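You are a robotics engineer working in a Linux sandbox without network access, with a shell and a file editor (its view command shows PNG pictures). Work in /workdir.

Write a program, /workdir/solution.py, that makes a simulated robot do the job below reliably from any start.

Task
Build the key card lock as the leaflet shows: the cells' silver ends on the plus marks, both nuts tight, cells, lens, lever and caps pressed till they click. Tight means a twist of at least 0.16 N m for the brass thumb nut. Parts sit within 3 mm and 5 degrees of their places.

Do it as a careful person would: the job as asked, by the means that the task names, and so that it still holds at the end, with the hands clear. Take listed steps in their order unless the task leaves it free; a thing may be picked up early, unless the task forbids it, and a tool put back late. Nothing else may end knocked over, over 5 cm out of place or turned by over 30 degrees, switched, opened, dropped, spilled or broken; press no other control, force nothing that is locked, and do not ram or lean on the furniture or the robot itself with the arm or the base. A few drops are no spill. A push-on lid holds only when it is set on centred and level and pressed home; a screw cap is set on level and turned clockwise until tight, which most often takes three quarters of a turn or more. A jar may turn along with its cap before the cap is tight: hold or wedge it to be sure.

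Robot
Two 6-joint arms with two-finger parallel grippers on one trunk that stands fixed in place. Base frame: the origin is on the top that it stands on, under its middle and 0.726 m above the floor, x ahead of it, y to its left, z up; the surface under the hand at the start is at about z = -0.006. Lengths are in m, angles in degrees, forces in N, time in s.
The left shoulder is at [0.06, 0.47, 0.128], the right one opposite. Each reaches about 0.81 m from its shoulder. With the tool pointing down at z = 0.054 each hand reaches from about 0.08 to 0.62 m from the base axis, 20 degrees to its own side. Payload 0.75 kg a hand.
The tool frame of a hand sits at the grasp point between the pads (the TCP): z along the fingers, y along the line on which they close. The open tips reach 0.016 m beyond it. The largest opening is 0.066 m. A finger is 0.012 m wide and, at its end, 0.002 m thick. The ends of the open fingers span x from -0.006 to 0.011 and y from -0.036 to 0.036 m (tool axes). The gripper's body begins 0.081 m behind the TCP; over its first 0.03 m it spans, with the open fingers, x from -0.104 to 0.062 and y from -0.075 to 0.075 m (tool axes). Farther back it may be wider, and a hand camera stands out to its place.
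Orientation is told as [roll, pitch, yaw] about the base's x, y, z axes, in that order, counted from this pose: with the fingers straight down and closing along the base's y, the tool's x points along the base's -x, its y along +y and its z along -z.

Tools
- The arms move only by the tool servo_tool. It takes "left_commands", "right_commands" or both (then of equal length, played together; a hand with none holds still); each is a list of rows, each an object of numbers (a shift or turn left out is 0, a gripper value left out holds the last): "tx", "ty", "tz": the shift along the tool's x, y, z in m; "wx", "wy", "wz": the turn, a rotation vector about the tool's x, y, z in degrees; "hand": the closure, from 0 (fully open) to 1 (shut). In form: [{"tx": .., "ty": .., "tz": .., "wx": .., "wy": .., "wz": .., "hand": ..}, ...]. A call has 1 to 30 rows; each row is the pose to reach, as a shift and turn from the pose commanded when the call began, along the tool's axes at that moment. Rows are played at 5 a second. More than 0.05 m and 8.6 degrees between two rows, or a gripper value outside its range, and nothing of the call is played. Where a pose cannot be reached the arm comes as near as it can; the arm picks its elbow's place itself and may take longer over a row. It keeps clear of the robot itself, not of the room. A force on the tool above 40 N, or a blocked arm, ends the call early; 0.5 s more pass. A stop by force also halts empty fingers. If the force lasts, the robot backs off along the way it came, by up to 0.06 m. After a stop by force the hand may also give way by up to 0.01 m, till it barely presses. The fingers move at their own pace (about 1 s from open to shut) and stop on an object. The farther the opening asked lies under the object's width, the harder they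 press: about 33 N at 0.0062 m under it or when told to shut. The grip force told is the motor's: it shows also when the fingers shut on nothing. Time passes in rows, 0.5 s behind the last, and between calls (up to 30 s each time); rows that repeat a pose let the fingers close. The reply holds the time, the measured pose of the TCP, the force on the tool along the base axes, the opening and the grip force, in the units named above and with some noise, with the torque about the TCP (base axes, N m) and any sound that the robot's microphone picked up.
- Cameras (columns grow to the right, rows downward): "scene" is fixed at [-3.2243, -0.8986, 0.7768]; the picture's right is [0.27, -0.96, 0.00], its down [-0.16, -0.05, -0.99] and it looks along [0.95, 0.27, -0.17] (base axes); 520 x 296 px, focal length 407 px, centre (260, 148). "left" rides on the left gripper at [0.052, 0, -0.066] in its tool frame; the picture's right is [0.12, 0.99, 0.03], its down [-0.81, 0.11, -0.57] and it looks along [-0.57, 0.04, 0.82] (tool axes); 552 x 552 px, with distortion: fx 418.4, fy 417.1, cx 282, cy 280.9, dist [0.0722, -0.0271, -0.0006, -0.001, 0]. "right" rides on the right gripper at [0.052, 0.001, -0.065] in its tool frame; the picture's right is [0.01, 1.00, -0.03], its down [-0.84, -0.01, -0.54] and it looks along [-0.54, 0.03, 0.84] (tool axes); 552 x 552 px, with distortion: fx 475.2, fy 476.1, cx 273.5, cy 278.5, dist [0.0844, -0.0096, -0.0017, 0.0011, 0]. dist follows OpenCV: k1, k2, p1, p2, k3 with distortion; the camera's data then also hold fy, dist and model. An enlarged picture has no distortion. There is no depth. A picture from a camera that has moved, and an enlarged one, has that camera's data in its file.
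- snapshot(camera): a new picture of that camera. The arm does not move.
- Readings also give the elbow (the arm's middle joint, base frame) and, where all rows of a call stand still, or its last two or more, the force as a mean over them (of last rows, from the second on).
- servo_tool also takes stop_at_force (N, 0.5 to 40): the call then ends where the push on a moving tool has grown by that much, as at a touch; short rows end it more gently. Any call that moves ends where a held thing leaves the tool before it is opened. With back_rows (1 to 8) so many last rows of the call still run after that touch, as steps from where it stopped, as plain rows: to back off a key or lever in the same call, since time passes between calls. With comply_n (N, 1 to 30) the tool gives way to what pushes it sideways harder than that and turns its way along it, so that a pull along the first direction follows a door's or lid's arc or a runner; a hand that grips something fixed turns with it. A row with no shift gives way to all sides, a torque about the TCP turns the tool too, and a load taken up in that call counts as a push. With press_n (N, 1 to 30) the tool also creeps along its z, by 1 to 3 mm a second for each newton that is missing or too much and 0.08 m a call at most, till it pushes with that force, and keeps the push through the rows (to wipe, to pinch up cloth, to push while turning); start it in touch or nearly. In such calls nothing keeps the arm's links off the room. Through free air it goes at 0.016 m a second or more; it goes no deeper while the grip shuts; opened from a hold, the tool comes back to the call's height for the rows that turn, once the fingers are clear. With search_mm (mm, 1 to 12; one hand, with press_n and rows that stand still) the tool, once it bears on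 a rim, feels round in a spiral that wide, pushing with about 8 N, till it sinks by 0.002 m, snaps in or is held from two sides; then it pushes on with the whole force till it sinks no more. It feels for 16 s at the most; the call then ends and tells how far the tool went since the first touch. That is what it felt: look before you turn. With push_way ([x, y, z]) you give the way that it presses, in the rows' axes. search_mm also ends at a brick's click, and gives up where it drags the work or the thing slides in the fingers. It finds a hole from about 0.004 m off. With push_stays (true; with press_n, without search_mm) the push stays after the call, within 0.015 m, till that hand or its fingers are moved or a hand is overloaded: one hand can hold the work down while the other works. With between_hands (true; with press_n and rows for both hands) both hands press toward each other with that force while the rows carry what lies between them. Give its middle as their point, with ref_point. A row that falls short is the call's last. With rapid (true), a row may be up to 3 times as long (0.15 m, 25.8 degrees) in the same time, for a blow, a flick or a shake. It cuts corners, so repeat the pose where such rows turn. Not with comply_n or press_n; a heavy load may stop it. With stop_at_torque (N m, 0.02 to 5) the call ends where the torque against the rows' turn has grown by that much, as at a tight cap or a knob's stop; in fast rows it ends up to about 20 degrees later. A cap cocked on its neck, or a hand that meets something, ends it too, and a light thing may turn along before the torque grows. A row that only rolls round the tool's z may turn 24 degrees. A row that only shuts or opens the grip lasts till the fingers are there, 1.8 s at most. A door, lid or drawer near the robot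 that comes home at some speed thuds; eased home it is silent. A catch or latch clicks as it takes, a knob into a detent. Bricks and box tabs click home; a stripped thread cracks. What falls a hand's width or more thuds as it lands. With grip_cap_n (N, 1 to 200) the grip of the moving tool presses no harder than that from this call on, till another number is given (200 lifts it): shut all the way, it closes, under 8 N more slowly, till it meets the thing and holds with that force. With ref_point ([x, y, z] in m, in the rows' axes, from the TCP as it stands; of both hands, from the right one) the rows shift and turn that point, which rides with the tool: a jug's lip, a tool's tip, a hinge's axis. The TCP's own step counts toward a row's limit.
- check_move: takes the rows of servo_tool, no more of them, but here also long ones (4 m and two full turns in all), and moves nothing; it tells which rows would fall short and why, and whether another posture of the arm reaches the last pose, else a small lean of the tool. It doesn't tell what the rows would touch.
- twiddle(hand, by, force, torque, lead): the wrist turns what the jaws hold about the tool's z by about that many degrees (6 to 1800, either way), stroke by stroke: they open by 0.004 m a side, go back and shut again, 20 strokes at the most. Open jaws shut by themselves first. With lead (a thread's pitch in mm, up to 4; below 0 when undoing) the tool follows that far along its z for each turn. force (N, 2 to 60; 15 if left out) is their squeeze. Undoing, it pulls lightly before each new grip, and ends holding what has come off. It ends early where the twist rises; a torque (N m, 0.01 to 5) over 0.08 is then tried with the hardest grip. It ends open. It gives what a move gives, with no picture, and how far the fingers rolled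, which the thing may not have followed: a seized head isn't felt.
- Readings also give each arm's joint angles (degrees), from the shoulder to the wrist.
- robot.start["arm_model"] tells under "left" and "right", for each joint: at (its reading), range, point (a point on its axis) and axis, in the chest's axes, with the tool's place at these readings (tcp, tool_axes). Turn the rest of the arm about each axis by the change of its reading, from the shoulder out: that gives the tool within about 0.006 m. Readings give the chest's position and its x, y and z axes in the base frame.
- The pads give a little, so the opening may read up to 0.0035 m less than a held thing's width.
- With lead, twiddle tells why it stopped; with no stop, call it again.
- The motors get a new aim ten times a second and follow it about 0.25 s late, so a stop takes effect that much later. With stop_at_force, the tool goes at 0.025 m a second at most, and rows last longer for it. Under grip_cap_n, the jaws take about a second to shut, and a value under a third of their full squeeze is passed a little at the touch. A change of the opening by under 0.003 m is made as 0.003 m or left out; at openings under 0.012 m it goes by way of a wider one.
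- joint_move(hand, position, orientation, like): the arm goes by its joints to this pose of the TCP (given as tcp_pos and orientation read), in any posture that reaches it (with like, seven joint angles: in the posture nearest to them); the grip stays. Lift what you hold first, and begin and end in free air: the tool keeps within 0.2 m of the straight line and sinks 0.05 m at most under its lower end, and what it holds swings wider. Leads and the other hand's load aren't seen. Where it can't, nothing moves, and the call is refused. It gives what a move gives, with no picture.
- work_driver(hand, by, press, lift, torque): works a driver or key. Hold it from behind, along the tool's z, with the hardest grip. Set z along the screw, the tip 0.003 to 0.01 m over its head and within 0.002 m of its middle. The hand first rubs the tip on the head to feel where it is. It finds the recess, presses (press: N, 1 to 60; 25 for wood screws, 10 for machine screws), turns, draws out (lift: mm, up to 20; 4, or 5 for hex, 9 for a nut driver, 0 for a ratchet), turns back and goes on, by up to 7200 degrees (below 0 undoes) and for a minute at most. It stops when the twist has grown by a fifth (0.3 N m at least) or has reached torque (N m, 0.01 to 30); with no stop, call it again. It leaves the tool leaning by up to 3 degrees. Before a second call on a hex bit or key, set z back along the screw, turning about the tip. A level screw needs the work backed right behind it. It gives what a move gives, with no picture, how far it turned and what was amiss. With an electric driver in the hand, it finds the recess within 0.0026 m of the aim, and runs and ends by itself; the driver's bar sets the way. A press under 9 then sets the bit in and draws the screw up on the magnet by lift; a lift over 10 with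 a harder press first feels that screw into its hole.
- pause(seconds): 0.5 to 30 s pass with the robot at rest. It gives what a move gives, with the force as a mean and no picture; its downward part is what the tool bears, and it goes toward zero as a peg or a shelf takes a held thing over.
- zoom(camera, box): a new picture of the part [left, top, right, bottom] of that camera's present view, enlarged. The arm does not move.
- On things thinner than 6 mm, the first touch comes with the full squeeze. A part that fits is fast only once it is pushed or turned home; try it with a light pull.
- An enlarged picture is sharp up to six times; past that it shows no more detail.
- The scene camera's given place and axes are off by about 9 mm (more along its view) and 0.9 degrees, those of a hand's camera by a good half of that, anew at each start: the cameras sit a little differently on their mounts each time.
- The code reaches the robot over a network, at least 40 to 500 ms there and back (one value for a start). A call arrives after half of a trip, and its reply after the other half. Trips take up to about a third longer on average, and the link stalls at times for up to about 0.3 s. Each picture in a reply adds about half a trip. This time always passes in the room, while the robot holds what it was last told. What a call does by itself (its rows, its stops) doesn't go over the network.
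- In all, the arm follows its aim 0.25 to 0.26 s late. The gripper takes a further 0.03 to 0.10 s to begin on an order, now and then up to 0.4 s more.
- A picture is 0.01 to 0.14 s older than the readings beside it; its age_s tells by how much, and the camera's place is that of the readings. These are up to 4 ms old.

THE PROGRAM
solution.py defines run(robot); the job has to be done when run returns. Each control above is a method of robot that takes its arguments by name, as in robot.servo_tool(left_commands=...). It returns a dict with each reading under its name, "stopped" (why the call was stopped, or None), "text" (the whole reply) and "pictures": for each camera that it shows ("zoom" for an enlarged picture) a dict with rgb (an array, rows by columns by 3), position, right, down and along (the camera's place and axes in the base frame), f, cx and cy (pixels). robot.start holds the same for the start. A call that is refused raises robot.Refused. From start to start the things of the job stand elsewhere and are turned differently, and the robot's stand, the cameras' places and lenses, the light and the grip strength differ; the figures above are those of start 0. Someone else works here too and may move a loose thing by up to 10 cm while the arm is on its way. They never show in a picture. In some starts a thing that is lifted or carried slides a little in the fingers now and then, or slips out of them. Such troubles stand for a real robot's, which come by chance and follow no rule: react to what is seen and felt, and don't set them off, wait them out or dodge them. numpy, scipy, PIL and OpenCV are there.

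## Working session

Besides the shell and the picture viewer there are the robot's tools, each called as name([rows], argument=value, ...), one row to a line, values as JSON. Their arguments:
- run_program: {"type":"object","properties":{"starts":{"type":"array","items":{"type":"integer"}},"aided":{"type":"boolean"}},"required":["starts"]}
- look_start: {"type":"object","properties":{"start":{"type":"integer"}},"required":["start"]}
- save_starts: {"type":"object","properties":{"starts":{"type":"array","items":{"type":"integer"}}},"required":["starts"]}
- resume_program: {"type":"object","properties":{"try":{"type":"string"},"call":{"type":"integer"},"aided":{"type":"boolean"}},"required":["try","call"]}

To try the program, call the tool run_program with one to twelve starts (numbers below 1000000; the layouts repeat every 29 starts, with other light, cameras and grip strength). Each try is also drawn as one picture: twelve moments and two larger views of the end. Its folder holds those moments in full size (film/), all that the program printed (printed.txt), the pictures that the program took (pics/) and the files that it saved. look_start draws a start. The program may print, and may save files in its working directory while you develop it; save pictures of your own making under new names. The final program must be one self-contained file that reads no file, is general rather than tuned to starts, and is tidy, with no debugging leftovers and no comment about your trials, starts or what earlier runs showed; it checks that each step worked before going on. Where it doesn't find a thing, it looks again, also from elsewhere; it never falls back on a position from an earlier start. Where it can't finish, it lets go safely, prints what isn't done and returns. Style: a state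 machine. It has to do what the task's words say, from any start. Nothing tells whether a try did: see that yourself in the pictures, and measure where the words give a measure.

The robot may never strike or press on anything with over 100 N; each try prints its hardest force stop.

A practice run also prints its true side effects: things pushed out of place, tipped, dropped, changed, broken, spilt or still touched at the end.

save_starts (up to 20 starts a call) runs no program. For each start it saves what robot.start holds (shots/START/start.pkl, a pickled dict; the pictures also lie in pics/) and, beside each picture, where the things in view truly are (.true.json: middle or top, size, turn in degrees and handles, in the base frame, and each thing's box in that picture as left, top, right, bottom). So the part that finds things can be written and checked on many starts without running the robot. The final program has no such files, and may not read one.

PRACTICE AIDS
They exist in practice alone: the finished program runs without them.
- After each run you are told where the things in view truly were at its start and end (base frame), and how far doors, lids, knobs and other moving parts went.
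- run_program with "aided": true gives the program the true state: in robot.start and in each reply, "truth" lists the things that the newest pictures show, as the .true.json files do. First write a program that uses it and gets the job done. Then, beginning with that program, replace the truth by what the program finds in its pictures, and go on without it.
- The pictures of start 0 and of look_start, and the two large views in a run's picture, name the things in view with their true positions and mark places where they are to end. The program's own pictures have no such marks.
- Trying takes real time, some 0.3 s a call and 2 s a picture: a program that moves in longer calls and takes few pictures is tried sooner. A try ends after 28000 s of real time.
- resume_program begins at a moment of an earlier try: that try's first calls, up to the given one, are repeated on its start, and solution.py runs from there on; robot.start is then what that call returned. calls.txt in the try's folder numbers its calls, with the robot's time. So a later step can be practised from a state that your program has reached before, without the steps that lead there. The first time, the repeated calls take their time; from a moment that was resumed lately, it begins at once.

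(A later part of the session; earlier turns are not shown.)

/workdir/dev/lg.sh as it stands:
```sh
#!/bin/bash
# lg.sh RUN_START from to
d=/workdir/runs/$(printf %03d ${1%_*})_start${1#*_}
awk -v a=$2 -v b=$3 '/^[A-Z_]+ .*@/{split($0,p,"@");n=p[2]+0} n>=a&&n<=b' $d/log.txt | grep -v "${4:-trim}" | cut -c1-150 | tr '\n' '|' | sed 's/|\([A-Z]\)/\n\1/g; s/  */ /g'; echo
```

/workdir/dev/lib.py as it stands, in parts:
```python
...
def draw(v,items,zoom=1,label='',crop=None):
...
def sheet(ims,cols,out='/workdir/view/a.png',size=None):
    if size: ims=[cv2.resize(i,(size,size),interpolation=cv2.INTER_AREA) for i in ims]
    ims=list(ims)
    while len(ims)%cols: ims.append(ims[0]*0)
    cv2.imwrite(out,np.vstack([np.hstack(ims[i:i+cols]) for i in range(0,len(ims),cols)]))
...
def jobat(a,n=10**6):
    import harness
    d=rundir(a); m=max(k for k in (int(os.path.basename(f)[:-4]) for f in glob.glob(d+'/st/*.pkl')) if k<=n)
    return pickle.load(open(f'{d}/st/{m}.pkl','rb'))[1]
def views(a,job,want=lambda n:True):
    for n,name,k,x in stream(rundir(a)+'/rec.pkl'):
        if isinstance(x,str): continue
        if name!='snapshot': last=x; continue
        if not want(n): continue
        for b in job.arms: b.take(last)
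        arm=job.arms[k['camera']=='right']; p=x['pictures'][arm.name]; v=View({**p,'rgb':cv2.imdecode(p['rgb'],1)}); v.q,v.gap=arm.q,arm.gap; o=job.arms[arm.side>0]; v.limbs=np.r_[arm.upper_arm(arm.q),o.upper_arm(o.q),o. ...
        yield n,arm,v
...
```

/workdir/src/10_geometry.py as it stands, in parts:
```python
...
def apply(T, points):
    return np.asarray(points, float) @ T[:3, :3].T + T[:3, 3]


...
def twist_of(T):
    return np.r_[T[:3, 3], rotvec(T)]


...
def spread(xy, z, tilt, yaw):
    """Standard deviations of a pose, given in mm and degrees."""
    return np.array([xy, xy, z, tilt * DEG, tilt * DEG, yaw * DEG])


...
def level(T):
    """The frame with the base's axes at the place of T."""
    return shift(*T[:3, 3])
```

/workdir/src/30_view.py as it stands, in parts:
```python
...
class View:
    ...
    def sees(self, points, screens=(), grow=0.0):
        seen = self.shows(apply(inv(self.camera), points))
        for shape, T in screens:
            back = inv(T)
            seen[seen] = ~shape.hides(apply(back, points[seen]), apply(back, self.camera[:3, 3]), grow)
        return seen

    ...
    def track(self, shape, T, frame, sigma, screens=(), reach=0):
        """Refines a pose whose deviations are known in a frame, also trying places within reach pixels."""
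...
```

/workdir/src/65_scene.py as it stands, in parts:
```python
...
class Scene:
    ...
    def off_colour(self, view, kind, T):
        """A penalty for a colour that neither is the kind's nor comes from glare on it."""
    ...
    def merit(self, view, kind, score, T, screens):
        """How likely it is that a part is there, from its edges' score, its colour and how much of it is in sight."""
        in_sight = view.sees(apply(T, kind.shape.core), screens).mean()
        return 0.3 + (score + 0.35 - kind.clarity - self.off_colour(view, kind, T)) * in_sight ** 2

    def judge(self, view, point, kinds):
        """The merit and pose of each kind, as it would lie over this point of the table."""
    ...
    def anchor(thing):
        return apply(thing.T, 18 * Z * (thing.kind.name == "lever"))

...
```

```bash
cd /workdir; cat src/30_view.py; cat dev/lib.py dev/harness.py dev/patches.py; cat dev/show.py dev/ed.py
```

```text
# ---------------------------------------------------------------- pictures

@dataclass
class Fit:
    """A shape's pose in the camera's frame, how sharply the picture fixes it, and the share of edges found."""
    T: np.ndarray
    information: np.ndarray
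    score: float
    count: int


class View:
    """One picture of a hand camera, and the fitting of shapes to its edges."""

    DIRECTIONS = 8

    def __init__(self, picture):
        self.rgb = np.asarray(picture["rgb"], np.uint8)
        self.height, self.width = self.rgb.shape[:2]
        self.focal = np.array([picture["f"], picture.get("fy", picture["f"])])
        self.centre = np.array([picture["cx"], picture["cy"]]) - 0.5
        self.dist = np.array(picture.get("dist", np.zeros(5)), float)
        self.blocked = np.zeros((self.height, self.width), np.uint8)
        self.log = cv2.GaussianBlur(np.log(self.rgb.astype(np.float32) + 25), (0, 0), 0.8)
        gx, gy = (cv2.Scharr(self.log, cv2.CV_32F, *order, scale=1 / 32) for order in ((1, 0), (0, 1)))
        self.tensor = np.dstack([np.einsum("ijk,ijk->ij", a, b) for a, b in ((gx, gx), (gx, gy), (gy, gy))])
        self.faint = max(0.012, 2.0 * float(np.sqrt(np.median(self.tensor[::4, ::4, ::2].sum(2)))))
        self._responses = {}

    def project(self, points):
        x, y = (points[..., k] / np.maximum(points[..., 2], 1.0) for k in (0, 1))
        k1, k2, p1, p2, _ = self.dist
        r2 = np.minimum(x * x + y * y, 1.5)
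        gain = 1 + r2 * (k1 + k2 * r2)
        return np.stack([x * gain + 2 * p1 * x * y + p2 * (r2 + 2 * x * x),
                         y * gain + 2 * p2 * x * y + p1 * (r2 + 2 * y * y)], -1) * self.focal + self.centre

    def rays(self, pixels):
        pixels = np.asarray(pixels, float)
        rays = np.concatenate([(pixels - self.centre) / self.focal, np.ones(pixels.shape[:-1] + (1,))], -1)
        for _ in range(4):
            rays[..., :2] += (pixels - self.project(rays)) / self.focal
        return rays

    def shows(self, points, margin=4):
        """Which points, given in the camera's frame, are in the picture and not behind a finger."""
        u, v = np.moveaxis(self.project(points), -1, 0)
        inside = ((points[..., 2] > 20) & (u > margin) & (v > margin)
                  & (u < self.width - 1 - margin) & (v < self.height - 1 - margin))
        inside[inside] = self.blocked[v[inside].astype(int), u[inside].astype(int)] == 0
        return inside

    def edges(self, shape, T, screens=()):
        """The indices and places of the shape's visible edge points; screens are (shape, pose) pairs in the way."""
        eye = inv(T)[:3, 3]
        points = shape.outline(eye)
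        index = np.flatnonzero(self.shows(apply(T, points)))
        index = index[~shape.hides(points[index], eye)]
        for screen, at in screens:
            back = inv(at)
            index = index[~screen.hides(apply(back @ T, points[index]), back[:3, 3], grow=1.0)]
        return index, points[index]

    def normals(self, T, points, tangents):
        pixels = self.project(apply(T, points))
        along = unit(self.project(apply(T, points + 0.1 * tangents)) - pixels)
        return pixels, np.c_[-along[:, 1], along[:, 0]]

    def peaks(self, pixels, normals, reach):
        """Offsets and strengths of the edges that cross each normal within reach pixels."""
        offsets = np.arange(-reach - 1, reach + 1.1, 0.5 if reach < 6 else 1.0, dtype=np.float32)
        at = (pixels[:, None] + normals[:, None] * offsets[:, None]).astype(np.float32)
        xx, xy, yy = np.moveaxis(cv2.remap(self.tensor, at, None, cv2.INTER_CUBIC), -1, 0)
        nx, ny = normals[:, :1].astype(np.float32), normals[:, 1:].astype(np.float32)
        across = np.maximum(xx * nx * nx + 2 * xy * nx * ny + yy * ny * ny, 1e-12)
        aligned = np.clip(across / np.maximum(xx + yy, 1e-12), 0, 1)[:, 1:-1]
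        g = np.sqrt(across)
        before, here, after = g[:, :-2], g[:, 1:-1], g[:, 2:]
        free = cv2.remap(self.blocked, at, None, cv2.INTER_NEAREST)[:, 1:-1] == 0
        peak = (here > before) & (here >= after) & (here > 0.6 * self.faint) & free
        strength = peak * aligned ** 4 * here ** 2 / (here ** 2 + (1.5 * self.faint) ** 2)
        fine = 0.5 * (before - after) / np.minimum(before - 2 * here + after, -1e-9) * peak
        where = offsets[1:-1] + fine * (offsets[1] - offsets[0])
        best = np.argsort(-strength, 1)[:, :4]
        return np.take_along_axis(where, best, 1), np.take_along_axis(strength, best, 1)

    def jacobian(self, T, points, normals):
        """How a shift and turn of the shape in its own frame moves each edge along its normal."""
        p = apply(T, points)
        n = normals * self.focal / p[:, 2:]
        pull = np.c_[n, -np.sum(n * p[:, :2], 1) / p[:, 2]] @ T[:3, :3]
        return np.c_[pull, np.cross(points, pull)]

    def fit(self, shape, T, sigma, reach=10, screens=(), prior=None):
        """Refines the pose T. It is held to the prior pose with deviations sigma in the shape's own frame."""
        prior = T if prior is None else prior
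        stiffness = np.diag(sigma ** -2.0) if sigma.ndim == 1 else np.linalg.inv(sigma)
        for radius in [r for r in (24, 16, 10, 6) if r <= reach] + [4, 3]:
            if radius > 3:
                index, points = self.edges(shape, T, screens)
            if len(index) < 12:
                return Fit(T, np.zeros((6, 6)), 0.0, 0)
            pixels, normals = self.normals(T, points, shape.tangents[index])
            where, strength = self.peaks(pixels, normals, radius)
            J = self.jacobian(T, points, normals)
            off, move = twist_of(inv(prior) @ T), np.zeros(6)
            for width in np.geomspace(radius / 2, max(radius / 6, 0.7), 5):
                vote = strength * np.exp(-0.5 * ((where - (J @ move)[:, None]) / width) ** 2)
                total = vote.sum(1)
                target = (vote * where).sum(1) / (total + 1e-9)
                weight = total / (total + 0.3) / (1 + width) ** 2
                information = (J.T * weight) @ J
                move = np.linalg.solve(information + stiffness, J.T @ (weight * target) - stiffness @ off)
            T = T @ step(move)
        found = (strength * np.exp(-0.5 * (where - (J @ move)[:, None]) ** 2)).max(1)
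        shown, expected = (np.linalg.det((normals.T * w) @ normals + 3 * np.mean(w) * np.eye(2)) for w in (found, 1))
        return Fit(T, information, float(np.sqrt(max(shown, 0) / expected)), len(index))

    def responses(self, cell):
        """Per edge direction, a coarse map of where such edges are, less what is common round about."""
        if cell not in self._responses:
            xx, xy, yy = np.moveaxis(cv2.resize(self.tensor, None, fx=0.5, fy=0.5, interpolation=cv2.INTER_AREA), -1, 0)
            free = self.blocked[:2 * len(xx):2, :2 * xx.shape[1]:2] == 0
            maps = []
            for a in np.arange(self.DIRECTIONS) * np.pi / self.DIRECTIONS:
                c, s = float(np.cos(a)), float(np.sin(a))
                across = xx * (c * c) + xy * (2 * c * s) + yy * (s * s)
                aligned = np.square(np.square(across / (xx + yy + 1e-12)))
                response = free * np.square(aligned) * across / (across + (2 * self.faint) ** 2)
                k = cell // 2
                response = cv2.GaussianBlur(cv2.dilate(response, np.ones((k, k)))[k // 2::k, k // 2::k], (0, 0), 0.6)
                maps.append(response - 0.7 * cv2.blur(response, (9, 9)))
            self._responses[cell] = np.array(maps)
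        return self._responses[cell]

    def matches(self, shape, poses, span, cell, screens=(), most=160):
        """Per pose, a map of how well the shape matches when it is slid over the picture by up to span cells."""
        maps = np.pad(self.responses(cell), ((0, 0), (span, span + 1), (span, span + 1)))
        windows = np.lib.stride_tricks.sliding_window_view(maps, (2 * span + 1,) * 2, (1, 2))
        for T in poses:
            index, points = self.edges(shape, T, screens)
            if len(index) < 12:
                yield 0 * windows[0, 0, 0]
                continue
            some = np.linspace(0, len(index) - 1, min(most, len(index))).astype(int)
            pixels, normals = self.normals(T, points[some], shape.tangents[index[some]])
            direction = np.round(np.arctan2(normals[:, 1], normals[:, 0]) / np.pi * self.DIRECTIONS).astype(int)
            u, v = ((pixels + 0.5) // cell).astype(int).T
            yield windows[direction % self.DIRECTIONS, v, u].mean(0) * len(index) ** 0.25

    def search(self, shape, poses, reach, cell=4, keep=3, screens=(), most=160):
        """Slides the shape over the picture from each pose; returns the best (score, pose, pixel shift) triples."""
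        span, found = int(reach / cell) + 1, []
        for T, score in zip(poses, self.matches(shape, poses, span, cell, screens, most)):
            rows, columns = np.nonzero((score == cv2.dilate(score, np.ones((3, 3)))) & (score != 0))
            for k in np.argsort(-score[rows, columns])[:keep]:
                found.append((float(score[rows[k], columns[k]]), T, cell * (np.array([columns[k], rows[k]]) - span)))
        return sorted(found, key=first, reverse=True)[:keep]

    def corners(self, free, blur):
        """A map, as coarse as the mask free, of where edges of all directions lie within blur of its cells."""
        energy = self.tensor[..., :1] + self.tensor[..., 2:]
        sharp = cv2.resize(self.tensor * energy / (energy ** 2 + (3 * self.faint) ** 4), free.shape[::-1],
                           interpolation=cv2.INTER_AREA) * free[..., None]
        xx, xy, yy = np.moveaxis(cv2.GaussianBlur(sharp, (0, 0), blur), -1, 0)
        return blur * (xx + yy - np.hypot(xx - yy, 2 * xy))

    def slid(self, T, offset, anchor=(0, 0, 0), normal=Z):
        """The pose T moved in its own plane, so that the anchor point moves by offset pixels."""
        point, normal = apply(T, anchor), T[:3, :3] @ normal
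        ray = self.rays(self.project(point) + offset)
        return shift(*(ray * (point @ normal) / (ray @ normal) - point)) @ T

    def swung(self, T, offset):
        """The pose T as it would be with the camera turned so that the picture moves by offset pixels."""
        return turn(np.array([-offset[1], offset[0], 0]) / self.focal[0] / 1.1) @ T

    # From here on, poses and points are given in the base frame.

    def local(self, screens):
        return [(shape, inv(self.camera) @ T) for shape, T in screens]

    def sees(self, points, screens=(), grow=0.0):
        seen = self.shows(apply(inv(self.camera), points))
        for shape, T in screens:
            back = inv(T)
            seen[seen] = ~shape.hides(apply(back, points[seen]), apply(back, self.camera[:3, 3]), grow)
        return seen

    def pixels(self, points):
        return self.project(apply(inv(self.camera), points))

    def sample(self, image, points):
        """The values at the points of an image that covers the picture."""
        size = np.array(image.shape[1::-1])
        u, v = np.clip((self.pixels(points) + 0.5) * size / (self.width, self.height), 0, size - 1).astype(int).T
        return image[v, u]

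    def colours(self, points):
        """Red over green, blue over green and brightness at the points, as logarithms."""
        r, g, b = self.sample(self.log, points).T
        return np.c_[r - g, b - g, (r + g + b) / 3]

    def agreement(self, shape, T):
        """The share of the shape's edges that the picture shows at about this pose."""
        T = inv(self.camera) @ T
        index, points = self.edges(shape, T)
        if len(index) < 12:
            return 0.0
        where, strength = self.peaks(*self.normals(T, points, shape.tangents[index]), 3)
        return float((strength * np.exp(-0.2 * where ** 2)).max(1).mean())

    def find(self, shape, poses, reach, sigma, screens=(), cell=4, keep=3):
        """Scores and poses, best first, of a shape that lies within reach pixels of one of the poses, at their height."""
        screens, found = self.local(screens), [(0.0, poses[0])]
        for _, T, offset in self.search(shape, inv(self.camera) @ np.array(poses), reach, cell, keep, screens, 45 * cell):
            T = self.slid(T, offset, normal=(self.camera @ T)[2, :3])
            there = self.camera @ T
            fit = self.fit(shape, T, leeway(there, level(there), sigma), 16 if cell > 4 else 2200 / T[2, 3], screens)
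            found.append((fit.score, self.camera @ fit.T))
        return sorted(found, key=first, reverse=True)[:keep]

    def track(self, shape, T, frame, sigma, screens=(), reach=0):
        """Refines a pose whose deviations are known in a frame, also trying places within reach pixels."""
        covariance, screens, prior = leeway(T, frame, sigma), self.local(screens), inv(self.camera) @ T
        starts = [prior]
        if reach:
            depth = apply(prior, shape.middle)[2]
            starts += [shift(*offset / self.focal * depth) @ prior
                       for _, _, offset in self.search(shape, [prior], reach, 4, 2, screens)]
        fit = max((self.fit(shape, start, covariance, 10, screens, prior) for start in starts), key=lambda fit: fit.score)
        return fit.score, self.camera @ fit.T


import glob,sys,pickle,time,json,os
def note(*a): pass
for _f in sorted(glob.glob('/workdir/src/*.py')):
    exec(compile(open(_f).read(),_f,'exec'))
np.set_printoptions(precision=2,suppress=True,linewidth=200)
def campose(p):
    u,_,v=np.linalg.svd(np.array([p['right'],p['down'],p['along']]).T); return pose(u@v,np.array(p['position'])*1e3)
def draw(v,items,zoom=1,label='',crop=None):
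    im=cv2.resize(v.rgb[...,::-1],None,fx=zoom,fy=zoom,interpolation=cv2.INTER_CUBIC)
    for it,col in zip(items,itertools.cycle([(0,255,0),(255,0,255),(0,255,255),(255,255,0)])):
        _,P=v.edges(*it)
        for u,w in (v.project(apply(it[1],P))+.5)*zoom: im[int(w),int(u)]=col
    if crop is not None:
        u,w,r=crop; im=cv2.getRectSubPix(im,(int(2*r*zoom),)*2,(float(round(u*zoom))+.5,float(round(w*zoom))+.5))
    im=np.ascontiguousarray(im[::-1,::-1]); cv2.putText(im,label,(3,14),0,.5,(0,255,255),1)
    return im
def sheet(ims,cols,out='/workdir/view/a.png',size=None):
    if size: ims=[cv2.resize(i,(size,size),interpolation=cv2.INTER_AREA) for i in ims]
    ims=list(ims)
    while len(ims)%cols: ims.append(ims[0]*0)
    cv2.imwrite(out,np.vstack([np.hstack(ims[i:i+cols]) for i in range(0,len(ims),cols)]))
def bundle(build,par,obs,fixed=(),radii=(8,6,4,3,3),psig=1.5,verbose=True):
    """obs: list of dict(v=View,T=pose,sigma=,prior=). Refines par in place."""
    names=[n for n in par if n not in fixed]; p0=dict(par)
    for radius in radii:
        S=build(par); Ss=[]
        for n in names:
            for e in (1e-4,-1e-4):
                s=build({**par,n:par[n]+e})
                if len(s.points)==len(S.points): break
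            Ss.append((s,e))
        D=[]
        for o in obs:
            v=o['v'] if 'v' in o else View(o['pic']); T=o['T']
            if 'mask' in o: v.blocked=o['mask']
            idx,P=v.edges(S,T)
            if len(idx)<12: continue
            px,nn=v.normals(T,P,S.tangents[idx]); wh,st=v.peaks(px,nn,radius); J=v.jacobian(T,P,nn); eye=inv(T)[:3,3]
            K=np.array([np.sum((s.outline(eye)[idx]-P)/e*J[:,:3],1) for s,e in Ss]).T
            D.append([o,wh,st,J,K,np.zeros(6)])
        dp=np.zeros(len(names))
        for width in np.geomspace(radius/2,max(radius/6,.7),6):
            H=np.eye(len(names))/psig**2; g=-np.array([par[n]-p0[n] for n in names])/psig**2; keep=[]
            for d in D:
                o,wh,st,J,K,m=d
                vote=st*np.exp(-.5*((wh-(J@m+K@dp)[:,None])/width)**2); tot=vote.sum(1); tg=(vote*wh).sum(1)/(tot+1e-9); w=tot/(tot+.3)/(1+width)**2
                o['score']=vote.max(1).mean()
                W=np.diag(o['sigma']**-2.); A=np.linalg.inv((J.T*w)@J+W); B=(J.T*w)@K; a=J.T@(w*tg)-W@twist_of(inv(o.get('prior',o['T']))@o['T'])
                H+=(K.T*w)@K-B.T@A@B; g+=K.T@(w*tg)-B.T@A@a; keep.append((A,B,a))
            dp=np.linalg.solve(H,g)
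            for d,(A,B,a) in zip(D,keep): d[5]=A@(a-B@dp)
        for d in D: d[0]['T']=d[0]['T']@step(d[5])
        for n,x in zip(names,dp): par[n]+=x
    sd=dict(zip(names,np.sqrt(np.diag(np.linalg.inv(H)))))
    if verbose: print('score %.3f'%np.mean([o.get('score',0) for o in obs]),', '.join(f"{n}={par[n]:.2f}"+('?' if sd.get(n,0)>.15 else '') for n in par))
class _R: pass
def loadrun(d):
    log,vals,start=pickle.load(open(f'{d}/log.pkl','rb')); r=_R(); r.start=start
    A={h:Arm(r,h) for h in('left','right')}; cal=Calibration(list(A.values()),pose(rot(Z*vals[37]),vals[34:37])); cal.values=vals; cal.use(vals)
    def view(e,margin=5):
        v=View({**e['pic'],'rgb':cv2.imdecode(e['pic']['rgb'],1)}); v.q,v.gap=e['q'],e['gap']; v.limbs=A[e['h']].upper_arm(v.q); A[e['h']].register(v,margin); return v
    return log,A,cal,view
def overlay(v,sc,zoom=1,label='',crop=None):
    items=[]
    for S,T in sc.solids():
        if not len(S.points):
            s=Shape(4)
            for f,lo,hi in S.boxes: s.join(Shape(4).box(lo[0],hi[0],lo[1],hi[1],lo[2],hi[2]),inv(f))
            for f,r,b,z0,z1 in S.tubes: s.tube(r,z0,z1,at=inv(f))
            S=s
        items.append((S,inv(v.camera)@T))
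    return draw(v,items,zoom,label,crop)
def scene13(d,scan=True):
    log,A,cal,view=loadrun(d); sc=Scene(cal.lock,cal.scale,[0]*4)
    V=[view(e) for e in log if e['tag']=='survey']; Lf=[view(e) for e in log if e['tag']=='leaflet']; Ov=[view(e) for e in log if e['tag']=='over']
    ok=sc.find_leaflet(Lf+Ov+V),any(sc.find_cover(v,cal.lock@shift(y=140),130) for v in Ov+Lf)
    sc.find_cartons(V)
    for v in V*scan: sc.scan(v)
    return sc,V,A,log
def stream(p):
    with open(p,'rb') as f:
        while True:
            try: yield pickle.load(f)
            except Exception: return
def rundir(a): r,s=a.split('_'); return f'/workdir/runs/{int(r):03d}_start{s}'
def jobat(a,n=10**6):
    import harness
    d=rundir(a); m=max(k for k in (int(os.path.basename(f)[:-4]) for f in glob.glob(d+'/st/*.pkl')) if k<=n)
    return pickle.load(open(f'{d}/st/{m}.pkl','rb'))[1]
def views(a,job,want=lambda n:True):
    for n,name,k,x in stream(rundir(a)+'/rec.pkl'):
        if isinstance(x,str): continue
        if name!='snapshot': last=x; continue
        if not want(n): continue
        for b in job.arms: b.take(last)
        arm=job.arms[k['camera']=='right']; p=x['pictures'][arm.name]; v=View({**p,'rgb':cv2.imdecode(p['rgb'],1)}); v.q,v.gap=arm.q,arm.gap; o=job.arms[arm.side>0]; v.limbs=np.r_[arm.upper_arm(arm.q),o.upper_arm(o.q),o.balls(o.q,o.gap)]; arm.register(v); v.truth=x.get('truth')
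        yield n,arm,v
def motions(a):
    job=jobat(a); aim={}
    for n,name,k,x in stream(rundir(a)+'/rec.pkl'):
        if isinstance(x,str) or name not in('servo_tool','joint_move'): continue
        h=k.get('hand') or list(k)[0][:-9]; arm=job.arms[h=='right']; q0=arm.q; arm.take(x); a0=aim.get(h)
        if name=='joint_move': aim[h]=pose(Rotation.from_euler('xyz',k['orientation'],degrees=True).as_matrix()@DOWN,np.array(k['position'])*1e3); continue
        TT=[a0]+[a0@step(np.array([r[c] for c in('tx','ty','tz','wx','wy','wz')])*spread(1e3,1e3,1,1)) for r in k[h+'_commands']]; aim[h]=TT[-1]
        yield n,arm,q0,np.array([arm.solve(T) for T in TT]),x
import sys,os,time,pickle,re,traceback
import lib
from lib import *
class Rec:
    def __init__(s,robot): s.r=robot; s.start=robot.start; s.Refused=robot.Refused; s.n=0; s.clock=0; s.f=open('rec.pkl','wb'); s.truth=None
    def __getstate__(s): return {}
    def __setstate__(s,d): pass
    def __getattr__(s,name):
        if name.startswith('_'): raise AttributeError(name)
        def call(**k):
            s.n+=1
            try: r=getattr(s.r,name)(**k)
            except s.Refused as e: pickle.dump((s.n,name,k,str(e)),s.f); raise
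            s.clock=r.get('clock',s.clock); d={a:b for a,b in r.items() if a!='pictures'}
            if name=='snapshot':
                d['pictures']={c:{**p,'rgb':cv2.imencode('.png',np.asarray(p['rgb'],np.uint8),[cv2.IMWRITE_PNG_COMPRESSION,1])[1]} for c,p in r['pictures'].items()}; s.truth=r.get('truth')
                lib.note('  #',s.n)
            for m in re.findall(r'[^.\n]*(?:[Ss]ound|hear|click|thud|crack)[^\n]*',r.get('text','')): lib.note('  SOUND',m[:200])
            pickle.dump((s.n,name,k,d),s.f); s.f.flush(); return r
        return call
def start(robot,stop=None,resume=None,patch=None):
    cv2.setNumThreads(1); rec=Rec(robot); out=open('log.txt','w'); os.makedirs('st',exist_ok=True); t0=time.time(); tf=open('tracks.pkl','wb')
    def fmt(a):
        if isinstance(a,Move): return f'{a.arm.name} cost {a.cost:.0f} ({a.source.cost:.0f},{a.target.cost:.0f}) gaps {a.source.gap:.0f},{a.target.gap:.0f} from {a.source.T[:2,3].round()} to {"seat" if a.seat else a.target.T[:2,3].round()} lean {180-tilt_of(a.source.T@a.grip.T)/DEG:.0f}' if a.arm else 'none'
        return f'{a:.2f}' if isinstance(a,(float,np.floating)) else re.sub(r'\s+',' ',str(a)).replace('[ ','[') if isinstance(a,np.ndarray) else str(a)
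    def note(*a):
        if isinstance(a[0],State):
            pickle.dump((a[0],a[1]),open(f'st/{rec.n}.pkl','wb')) if not a[1].views else None
            print(a[0].name,a[1].seat.kind.name if a[1].seat else '',f'@{rec.n} t={rec.clock:.0f}',file=out,flush=True)
            if stop and stop(a[0],a[1]): raise StopIteration
        else: print(*map(fmt,a),file=out,flush=True)
    lib.note=note; track=View.track
    def tr(v,shape,T,frame,sigma,screens=(),reach=0):
        sc,R=track(v,shape,T,frame,sigma,screens,reach); M=inv(v.camera)@R
        if sys._getframe(1).f_code.co_name not in('judge','revisit'): pickle.dump((rec.n,sys._getframe(1).f_code.co_name,sc,v.project(apply(M,v.edges(shape,M,v.local(screens))[1])).astype(np.float16)),tf); tf.flush()
        return sc,R
    View.track=tr
    if resume:
        state,job=pickle.load(open(resume,'rb')); job.robot=rec
        for a in job.arms: a.robot=rec
    else: state,job=State.FIND_LOCK,Job(rec)
    if patch: state=patch(job,state) or state
    try: job.run(state)
    except StopIteration: pass
    except Exception: traceback.print_exc(file=out); print(traceback.format_exc()[-300:])
    print(f'sim {rec.clock:.0f} real {time.time()-t0:.0f} cpu {time.process_time():.0f}'); out.flush()
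from lib import *
def rekit(job,state=None):
    sc=job.scene; kit=make_kit(sc.scale)
    for n,k in kit.items(): sc.kit[n].__dict__=k.__dict__
    for a,b in zip(sc.seats,make_seats(sc.kit,sc.scale,[yaw_of(s.T) for s in sc.seats[:4]])): a.T,a.depth=b.T,b.depth

def goto(name):
    def f(job,state): rekit(job); return State[name]
    return f
"""show.py run_start n n n ... [z=zoom] [c=cols] [crop=u,v,r] [raw=1]; n may be run_start:n"""
from lib import *
opt=dict(a.split('=') for a in sys.argv[1:] if '=' in a); ims=[]; cache={}
for a in [a for a in sys.argv[1:] if '=' not in a]:
    if '_' in a:
        r,s=a.split('_'); d=f'/workdir/runs/{int(r):03d}_start{s}'
        R={n:list(x['pictures'].values())[0]['rgb'] for n,name,k,x in stream(d+'/rec.pkl') if name=='snapshot'}; TR=list(stream(d+'/tracks.pkl')); continue
    n=min(R,key=lambda m:abs(m-int(a)-.1)); z=float(opt.get('z',1)); im=cv2.imdecode(R[n],1)[...,::-1]; im=(255*(im/255)**float(opt.get('g',.8))).astype(np.uint8)
    im=cv2.resize(im,None,fx=z,fy=z,interpolation=cv2.INTER_AREA if z<1 else cv2.INTER_CUBIC); T=[t for t in TR if t[0]==n]
    T=[max((t for t in T if t[1]==f),key=lambda t:t[2]) for f in dict.fromkeys(t[1] for t in T)]
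    for t,col in zip([] if 'raw' in opt else T,[(0,255,0),(255,0,255),(0,255,255),(255,255,0)]):
        for u,w in (t[3].astype(float)+.5)*z: im[int(w),int(u)]=col
    if 'crop' in opt: u,w,r=map(float,opt['crop'].split(',')); im=cv2.getRectSubPix(im,(int(2*r*z),)*2,(round((552-u)*z)+.5,round((552-w)*z)+.5))
    im=np.ascontiguousarray(im[::-1,::-1]); cv2.putText(im,f'{s}:{n} '+' '.join('%.2f'%t[2] for t in T),(3,14),0,.5,(0,255,255),1); ims.append(im)
sheet(ims,min(len(ims),int(opt.get('c',3))))
def edit(name,*pairs):
    import glob
    p=glob.glob(f'/workdir/src/*{name}*.py')[0]; s=open(p).read()
    for pair in pairs:
        if len(pair)==3:
            a,b,new=pair; assert s.count(a)==1,(s.count(a),a); i=s.index(a); j=s.index(b,i) if b else len(s); s=s[:i]+new+s[j:]
        else:
            old,new=pair; assert s.count(old)==1,(s.count(old),old); s=s.replace(old,new)
    open(p,'w').write(s)
```

```bash
cd /workdir/dev; ./lg.sh 31_110 605 720 | cut -c1-900
```

```text
CHECK nut @614 t=1114| route 0 7| off 0.62 4.01| # 617| route 0 7| off 1.27 5.05| # 619| located 0.71 0.81 [-0.1 0.03 0.6 ] [-0.07 -0.18 -0.22]| measured 0.59 [0.53 -0.01 1.15 -0.51 0.64 -0. ]| located 0.62 0.81 [-0.09 0.45 0.54] [0.02 -0.5 -0.04]| measured 0.58 [0.13 -0.28 0.15 0.11 0.81 -0. ]| sits nut 0.59 [0.26 0.15 -0.14] [0.11 0.81 -0. ] True
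CHOOSE nut @619 t=1122| plan lever right cost 51 (0,0) gaps 26,26 from [ 441. -300.] to [ 130. -117.] lean 2
INSPECT lever @619 t=1122| route 0 5.67| off 0.82 3.05| # 621
SETBACK the lever is not where it was
RECOVER lever @621 t=1127
CHOOSE lever @622 t=1130| plan lever none
SEARCH lever @622 t=1130| route 0 7| off 0.32 1.87| # 624
CHOOSE lever @624 t=1132| plan lever none
SEARCH lever @624 t=1132| route 0 7| off 1.39 0.77| # 626
CHOOSE lever @626 t=1134| plan lever right cost 51 (0,0) gaps 26,26 from [ 440. -299.] to [ 130. -117.] lean 2
INSPECT lever @626 t=1134| route 0 7| off 0.22 4.49| # 628
SETBACK the lever is not where it was
RECOVER lever @628 t=1138
CHOOSE lever @629 t=1141| plan lever none
SEARCH lever @629 t=1141| route 0 7| off 0.36 2.52| # 631
CHOOSE lever @631 t=1143| plan lever none
SEARCH lever @631 t=1143| route 0 7| off 1.42 4.73| # 633
CHOOSE lever @633 t=1146| plan lever right cost 51 (0,0) gaps 26,26 from [ 440. -300.] to [ 130. -117.] lean 2
INSPECT lever @633 t=1146| route 0 7| off 0.89 4.43| # 635
SETBACK the lever is not where it was
RECOVER lever @635 t=1150
CHOOSE lever @636 t=1153| plan lever none
SEARCH lever @636 t=1153| route 0 7| off 0.38 2.55| # 638
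CHOOSE lever @638 t=1155| plan lever right cost 51 (0,0) gaps 26,26 from [ 442. -298.] to [ 130. -117.] lean 2
INSPECT lever @638 t=1155| route 0 7| off 0.41 1.70| # 640| seen lever 0.54 [1.85 -1.29 -0.33 0.2 0.18 0.23]
PICK lever @640 t=1160| # 643| close 0.58 [-0.22 -0.32 -0.04 0.01 0.04 -0.03]| off 1.07 1.49| glided [-0.44 -0.01 0.96]| landed [-0.44 -0.01 0.96]| gripped 11.60 11.91 [-0.62 0.03 0.2 -0.06 -0.02 -0.06] [-1.8 -0.8 2. ]| # 647| held 0.70 11.60 [-0.7 -0.05 1.07 -0.06 -0.95 0.18]
SET_DOWN lever @647 t=1171| route 2 6.12| off 2.21 4.76| off 2.27 4.97| off 0.93 0.51| # 651| held 0.82 11.60 [-0.77 0.04 0.72 0.02 -0.33 -0.08]| down [-0.3 -0.53 0.03 0.24 -0.06 -0.23] [-0.2 -1.4 5.1]
CHOOSE lever @656 t=1184| plan lever right cost 45 (12,11) gaps 40,40 from [ 130. -117.] to [ 131. -100.] lean 37
INSPECT lever @656 t=1184| route 0 7| off 0.13 5.06| # 659| seen lever 0.55 [1.41 0.96 -1.14 -0.18 0.26 -0.07]
PICK lever @659 t=1190| # 662| close 0.69 [-0.25 0.15 0.32 0.05 -0.01 0.06]| off 1.05 1.19| glided [0.73 0.03 0.8 ]| landed [0.73 0.03 0.8 ]| gripped 25.10 25.88 [-0.18 -0.24 -0.36 0.09 -0.13 -0.03] [1.8 0.7 7.4]| # 666| held 0.74 25.10 [-0.21 0.04 -0.18 0.07 0.35 0.2 ]
SET_DOWN lever @666 t=1200| route 4 7| off 1.47 3.13| off 1.50 2.97| off 2.24 3.06| off 2.01 0.22| off 1.94 0.65| # 672| held 0.60 25.10 [-0.38 0.12 -0.11 -0. 0.72 0.71]| down [1.24 -2. -0.49 0.25 0.21 -0.9 ] [0.3 0.3 4.9]
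CHOOSE lever @677 t=1218| plan lever right cost 0 (0,0) gaps 40,33 from [ 130. -100.] to seat lean 0
INSPECT lever @677 t=1218| route 1 7| off 0.89 2.56| off 0.42 3.99| # 681
SETBACK the lever is not where it was
RECOVER lever @681 t=1224
CHOOSE lever @682 t=1227| plan lever none
SEARCH lever @682 t=1227| route 0 7| off 1.20 3.44| # 685
CHOOSE lever @685 t=1230| plan lever right cost 0 (0,0) gaps 40,33 from [134. -98.] to seat lean 0
INSPECT lever @685 t=1230| route 0 7| off 0.89 3.13| # 687| seen lever 0.42 [0.63 1.91 1.99 -0.26 0.79 135.65]
SETBACK the lever needs another grip
RECOVER lever @687 t=1233
CHOOSE lever @688 t=1236| plan lever none
SEARCH lever @688 t=1236| route 0 7| off 0.74 4.45| # 690
CHOOSE lever @690 t=1239| plan lever none
SEARCH lever @690 t=1239| route 0 7| off 0.16 4.17| # 692
CHOOSE lever @692 t=1242| plan lever none
SEARCH lever @692 t=1242| route 0 7| off 1.16 4.91| # 694
CHOOSE lever @694 t=1245| plan lever none
SEARCH lever @694 t=1245| route 0 7| off 1.35 3.84| # 696
CHOOSE lever @696 t=1248| plan lever none
SEARCH lever @696 t=1248| route 0 7| off 0.59 3.15| # 698
CHOOSE lever @698 t=1251| plan lever right cost 0 (0,0) gaps 40,33 from [134. -97.] to seat lean 1
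INSPECT lever @698 t=1251| route 0 7| off 0.85 2.38| # 700| seen lever 0.42 [0.08 2.67 3.42 0.17 -0.91 -139.26]
SETBACK the lever needs another grip
RECOVER lever @700 t=1254
CHOOSE lever @701 t=1258| plan lever right cost 24 (0,0) gaps 40,33 from [ 133. -100.] to seat lean 0
INSPECT lever @701 t=1258| route 0 7| off 0.96 0.72| # 703| seen lever 0.56 [0.35 0.38 -1.06 -0.28 -0.13 139.73]
SETBACK the lever needs another grip
RECOVER lever @703 t=1261
CHOOSE lever @704 t=1264| plan lever right cost 3 (0,0) gaps 40,33 from [133. -99.] to seat lean 0
INSPECT lever @704 t=1264| route 0 7| off 0.93 0.89| # 706
SETBACK the lever is not where it was
RECOVER lever @706 t=1267
CHOOSE lever @707 t=1270| plan lever none
SEARCH lever @707 t=1270| route 0 7| off 1.36 3.22| # 709
CHOOSE lever @709 t=1271| plan lever right cost 0 (0,0) gaps 40,33 from [134. -97.] to seat lean 1
INSPECT lever @709 t=1271| route 0 7| off 1.72 4.12| # 711
SETBACK the lever is not where it was
RECOVER lever @711 t=1274|
```

```bash
cd /workdir/dev; python show.py 31_110 621 626 681 687 700 703 z=0.8 c=3
```

```text
(no output)
```

View /workdir/view/a.png

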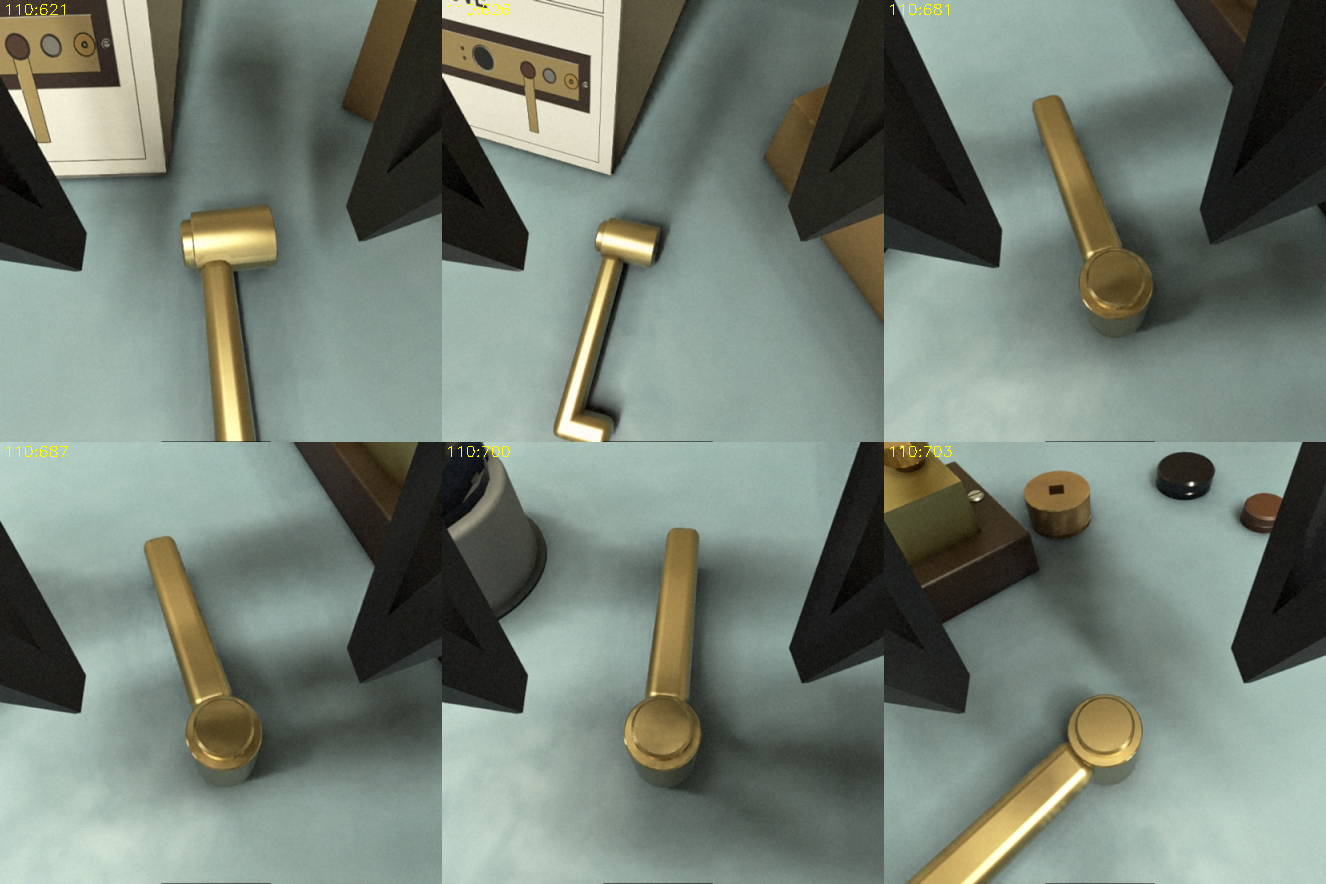

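```bash
cd /workdir/dev; grep -n "def lever_shape" -A22 ../src/45_parts.py; cat > t_lev.py <<'E'
from lib import *
import lib
ims=[]
for a,n0,n in [('31_110',619,621),('31_110',677,681),('31_110',685,687),('31_110',698,700),('31_111',785,788),('31_108',655,658)]:
    job=jobat(a,n0); sc=job.scene; th=job.move.thing
    n,arm,v=next(views(a,job,lambda m:m>=n0+1))
    k=th.kind
    s,T=v.track(k.shape,th.T,level(th.T),spread(5,1.5,.5,10),[],30)
    print(a,n,'scale',sc.scale,'track',s,twist_of(inv(th.T)@T)/spread(1,1,1,1),'col',sc.off_colour(v,k,T),'insight',v.sees(apply(T,k.shape.core)).mean(),'merit',sc.merit(v,k,s,T,[]))
    sc.things.remove(th)
    g=sc.judge(v,sc.anchor(th),[k]); print({kk.name:(round(x[0],2),twist_of(inv(T)@x[1])/spread(1,1,1,1)) for kk,x in g.items()})
    ims.append(draw(v,[(k.shape,inv(v.camera)@T)]+[(k.shape,inv(v.camera)@x[1]) for x in g.values()],.8,f'{a} {n}'))
sheet(ims,3)
E
python t_lev.py
```

```text
54:def lever_shape():
55-    s = Shape(2.0).tube(13.9, 0.5, 33.5).tube(10.8, 33.5, 38, edges="ts").tube(9.8, 33.5, 39, edges="t")
56-    for x in (-3.3, 3.3):
57-        s.tube(6.4, -111, -13, at=shift(x, 0, 25.45) @ ALONG_Y, edges="s")
58-        s.tube(6.4, 4, 28, at=shift(x, -108.8), edges="s")
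59-    s.box(-3.3, 3.3, -111, -13, 19.1, 31.8, "").box(-3.3, 3.3, -115.2, -102.4, 4, 28, "")
60-    return s.rect(-4.75, 4.75, -4.75, 4.75, 0)
61-
62-
63-def leaflet_shape():
64-    """The leaning leaflet with its panels' borders; its frame lies on the middle of its foot."""
65-    face = Shape(6.0).box(-207, 207, -3, 300, -4, 0, "").rect(-203, 203, 0, 296, 0)
66-    for y in (8, 92, 176, 260):
67-        face.line((-194, y, 0), (194, y, 0))
68-    for x, y0, y1 in ((-97, 8, 260), (0, 92, 260), (97, 92, 260), (49, 8, 92)):
69-        face.line((x, y0, 0), (x, y1, 0))
70-    for y, depth in ((110, 160), (200, 90), (260, 40)):
71-        face.box(-203, 203, 0, y, -depth, -4, "")
72-    return Shape().join(face, turn(X * 60 * DEG))
73-
74-
75-def stand_shape():
76-    """The robot's own feet and camera pole, in the base frame."""
31_110 621 scale 0.9308365528981177 track 0.6123079069864792 [-0.32 -0.31  2.01  0.31 -0.02  0.03] col 0.002589294723325972 insight 0.8066666666666666 merit 0.5340728978731033
{}
31_110 681 scale 0.9308365528981177 track 0.5055441318624639 [-3.58 -0.83 -1.51  0.35  0.04  1.01] col 0.03319439664419114 insight 1.0 merit 0.5223497352182728
{}
31_110 687 scale 0.9308365528981177 track 0.4909182943668699 [ 0.41  1.58 -1.11  0.35  0.07 -0.17] col 0.03047499503641306 insight 1.0 merit 0.5104432993304567
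{'lever': (np.float64(0.42), array([  0.21,   0.34,   3.09,  -0.51,   1.17, 135.82]))}
31_110 700 scale 0.9308365528981177 track 0.5257583941345648 [ 0.09  2.25 -1.01  0.45 -0.22  0.02] col 0.005234696355478551 insight 1.0 merit 0.5705236977790862
{'lever': (np.float64(0.42), array([   0.01,    0.46,    4.43,   -0.31,   -1.35, -139.28]))}
31_111 789 scale 0.9479515474012697 track 0.6552849278769411 [-3.5   1.47 -0.2  -0.29 -0.14  2.05] col 0.019536437000558654 insight 1.0 merit 0.6857484908763825
{'lever': (np.float64(0.44), array([  0.14,   0.09,   0.39,  -0.24,   0.02, 130.99]))}
31_108 659 scale 0.9834781047414249 track 0.6430367179160191 [-4.78 -0.36  0.68 -0.28  0.22  0.98] col 0.03068728316116637 insight 1.0 merit 0.6623494347548528
{'lever': (np.float64(0.46), array([   0.01,    0.07,    0.01,   -0.07,    0.16, -153.31]))}
```

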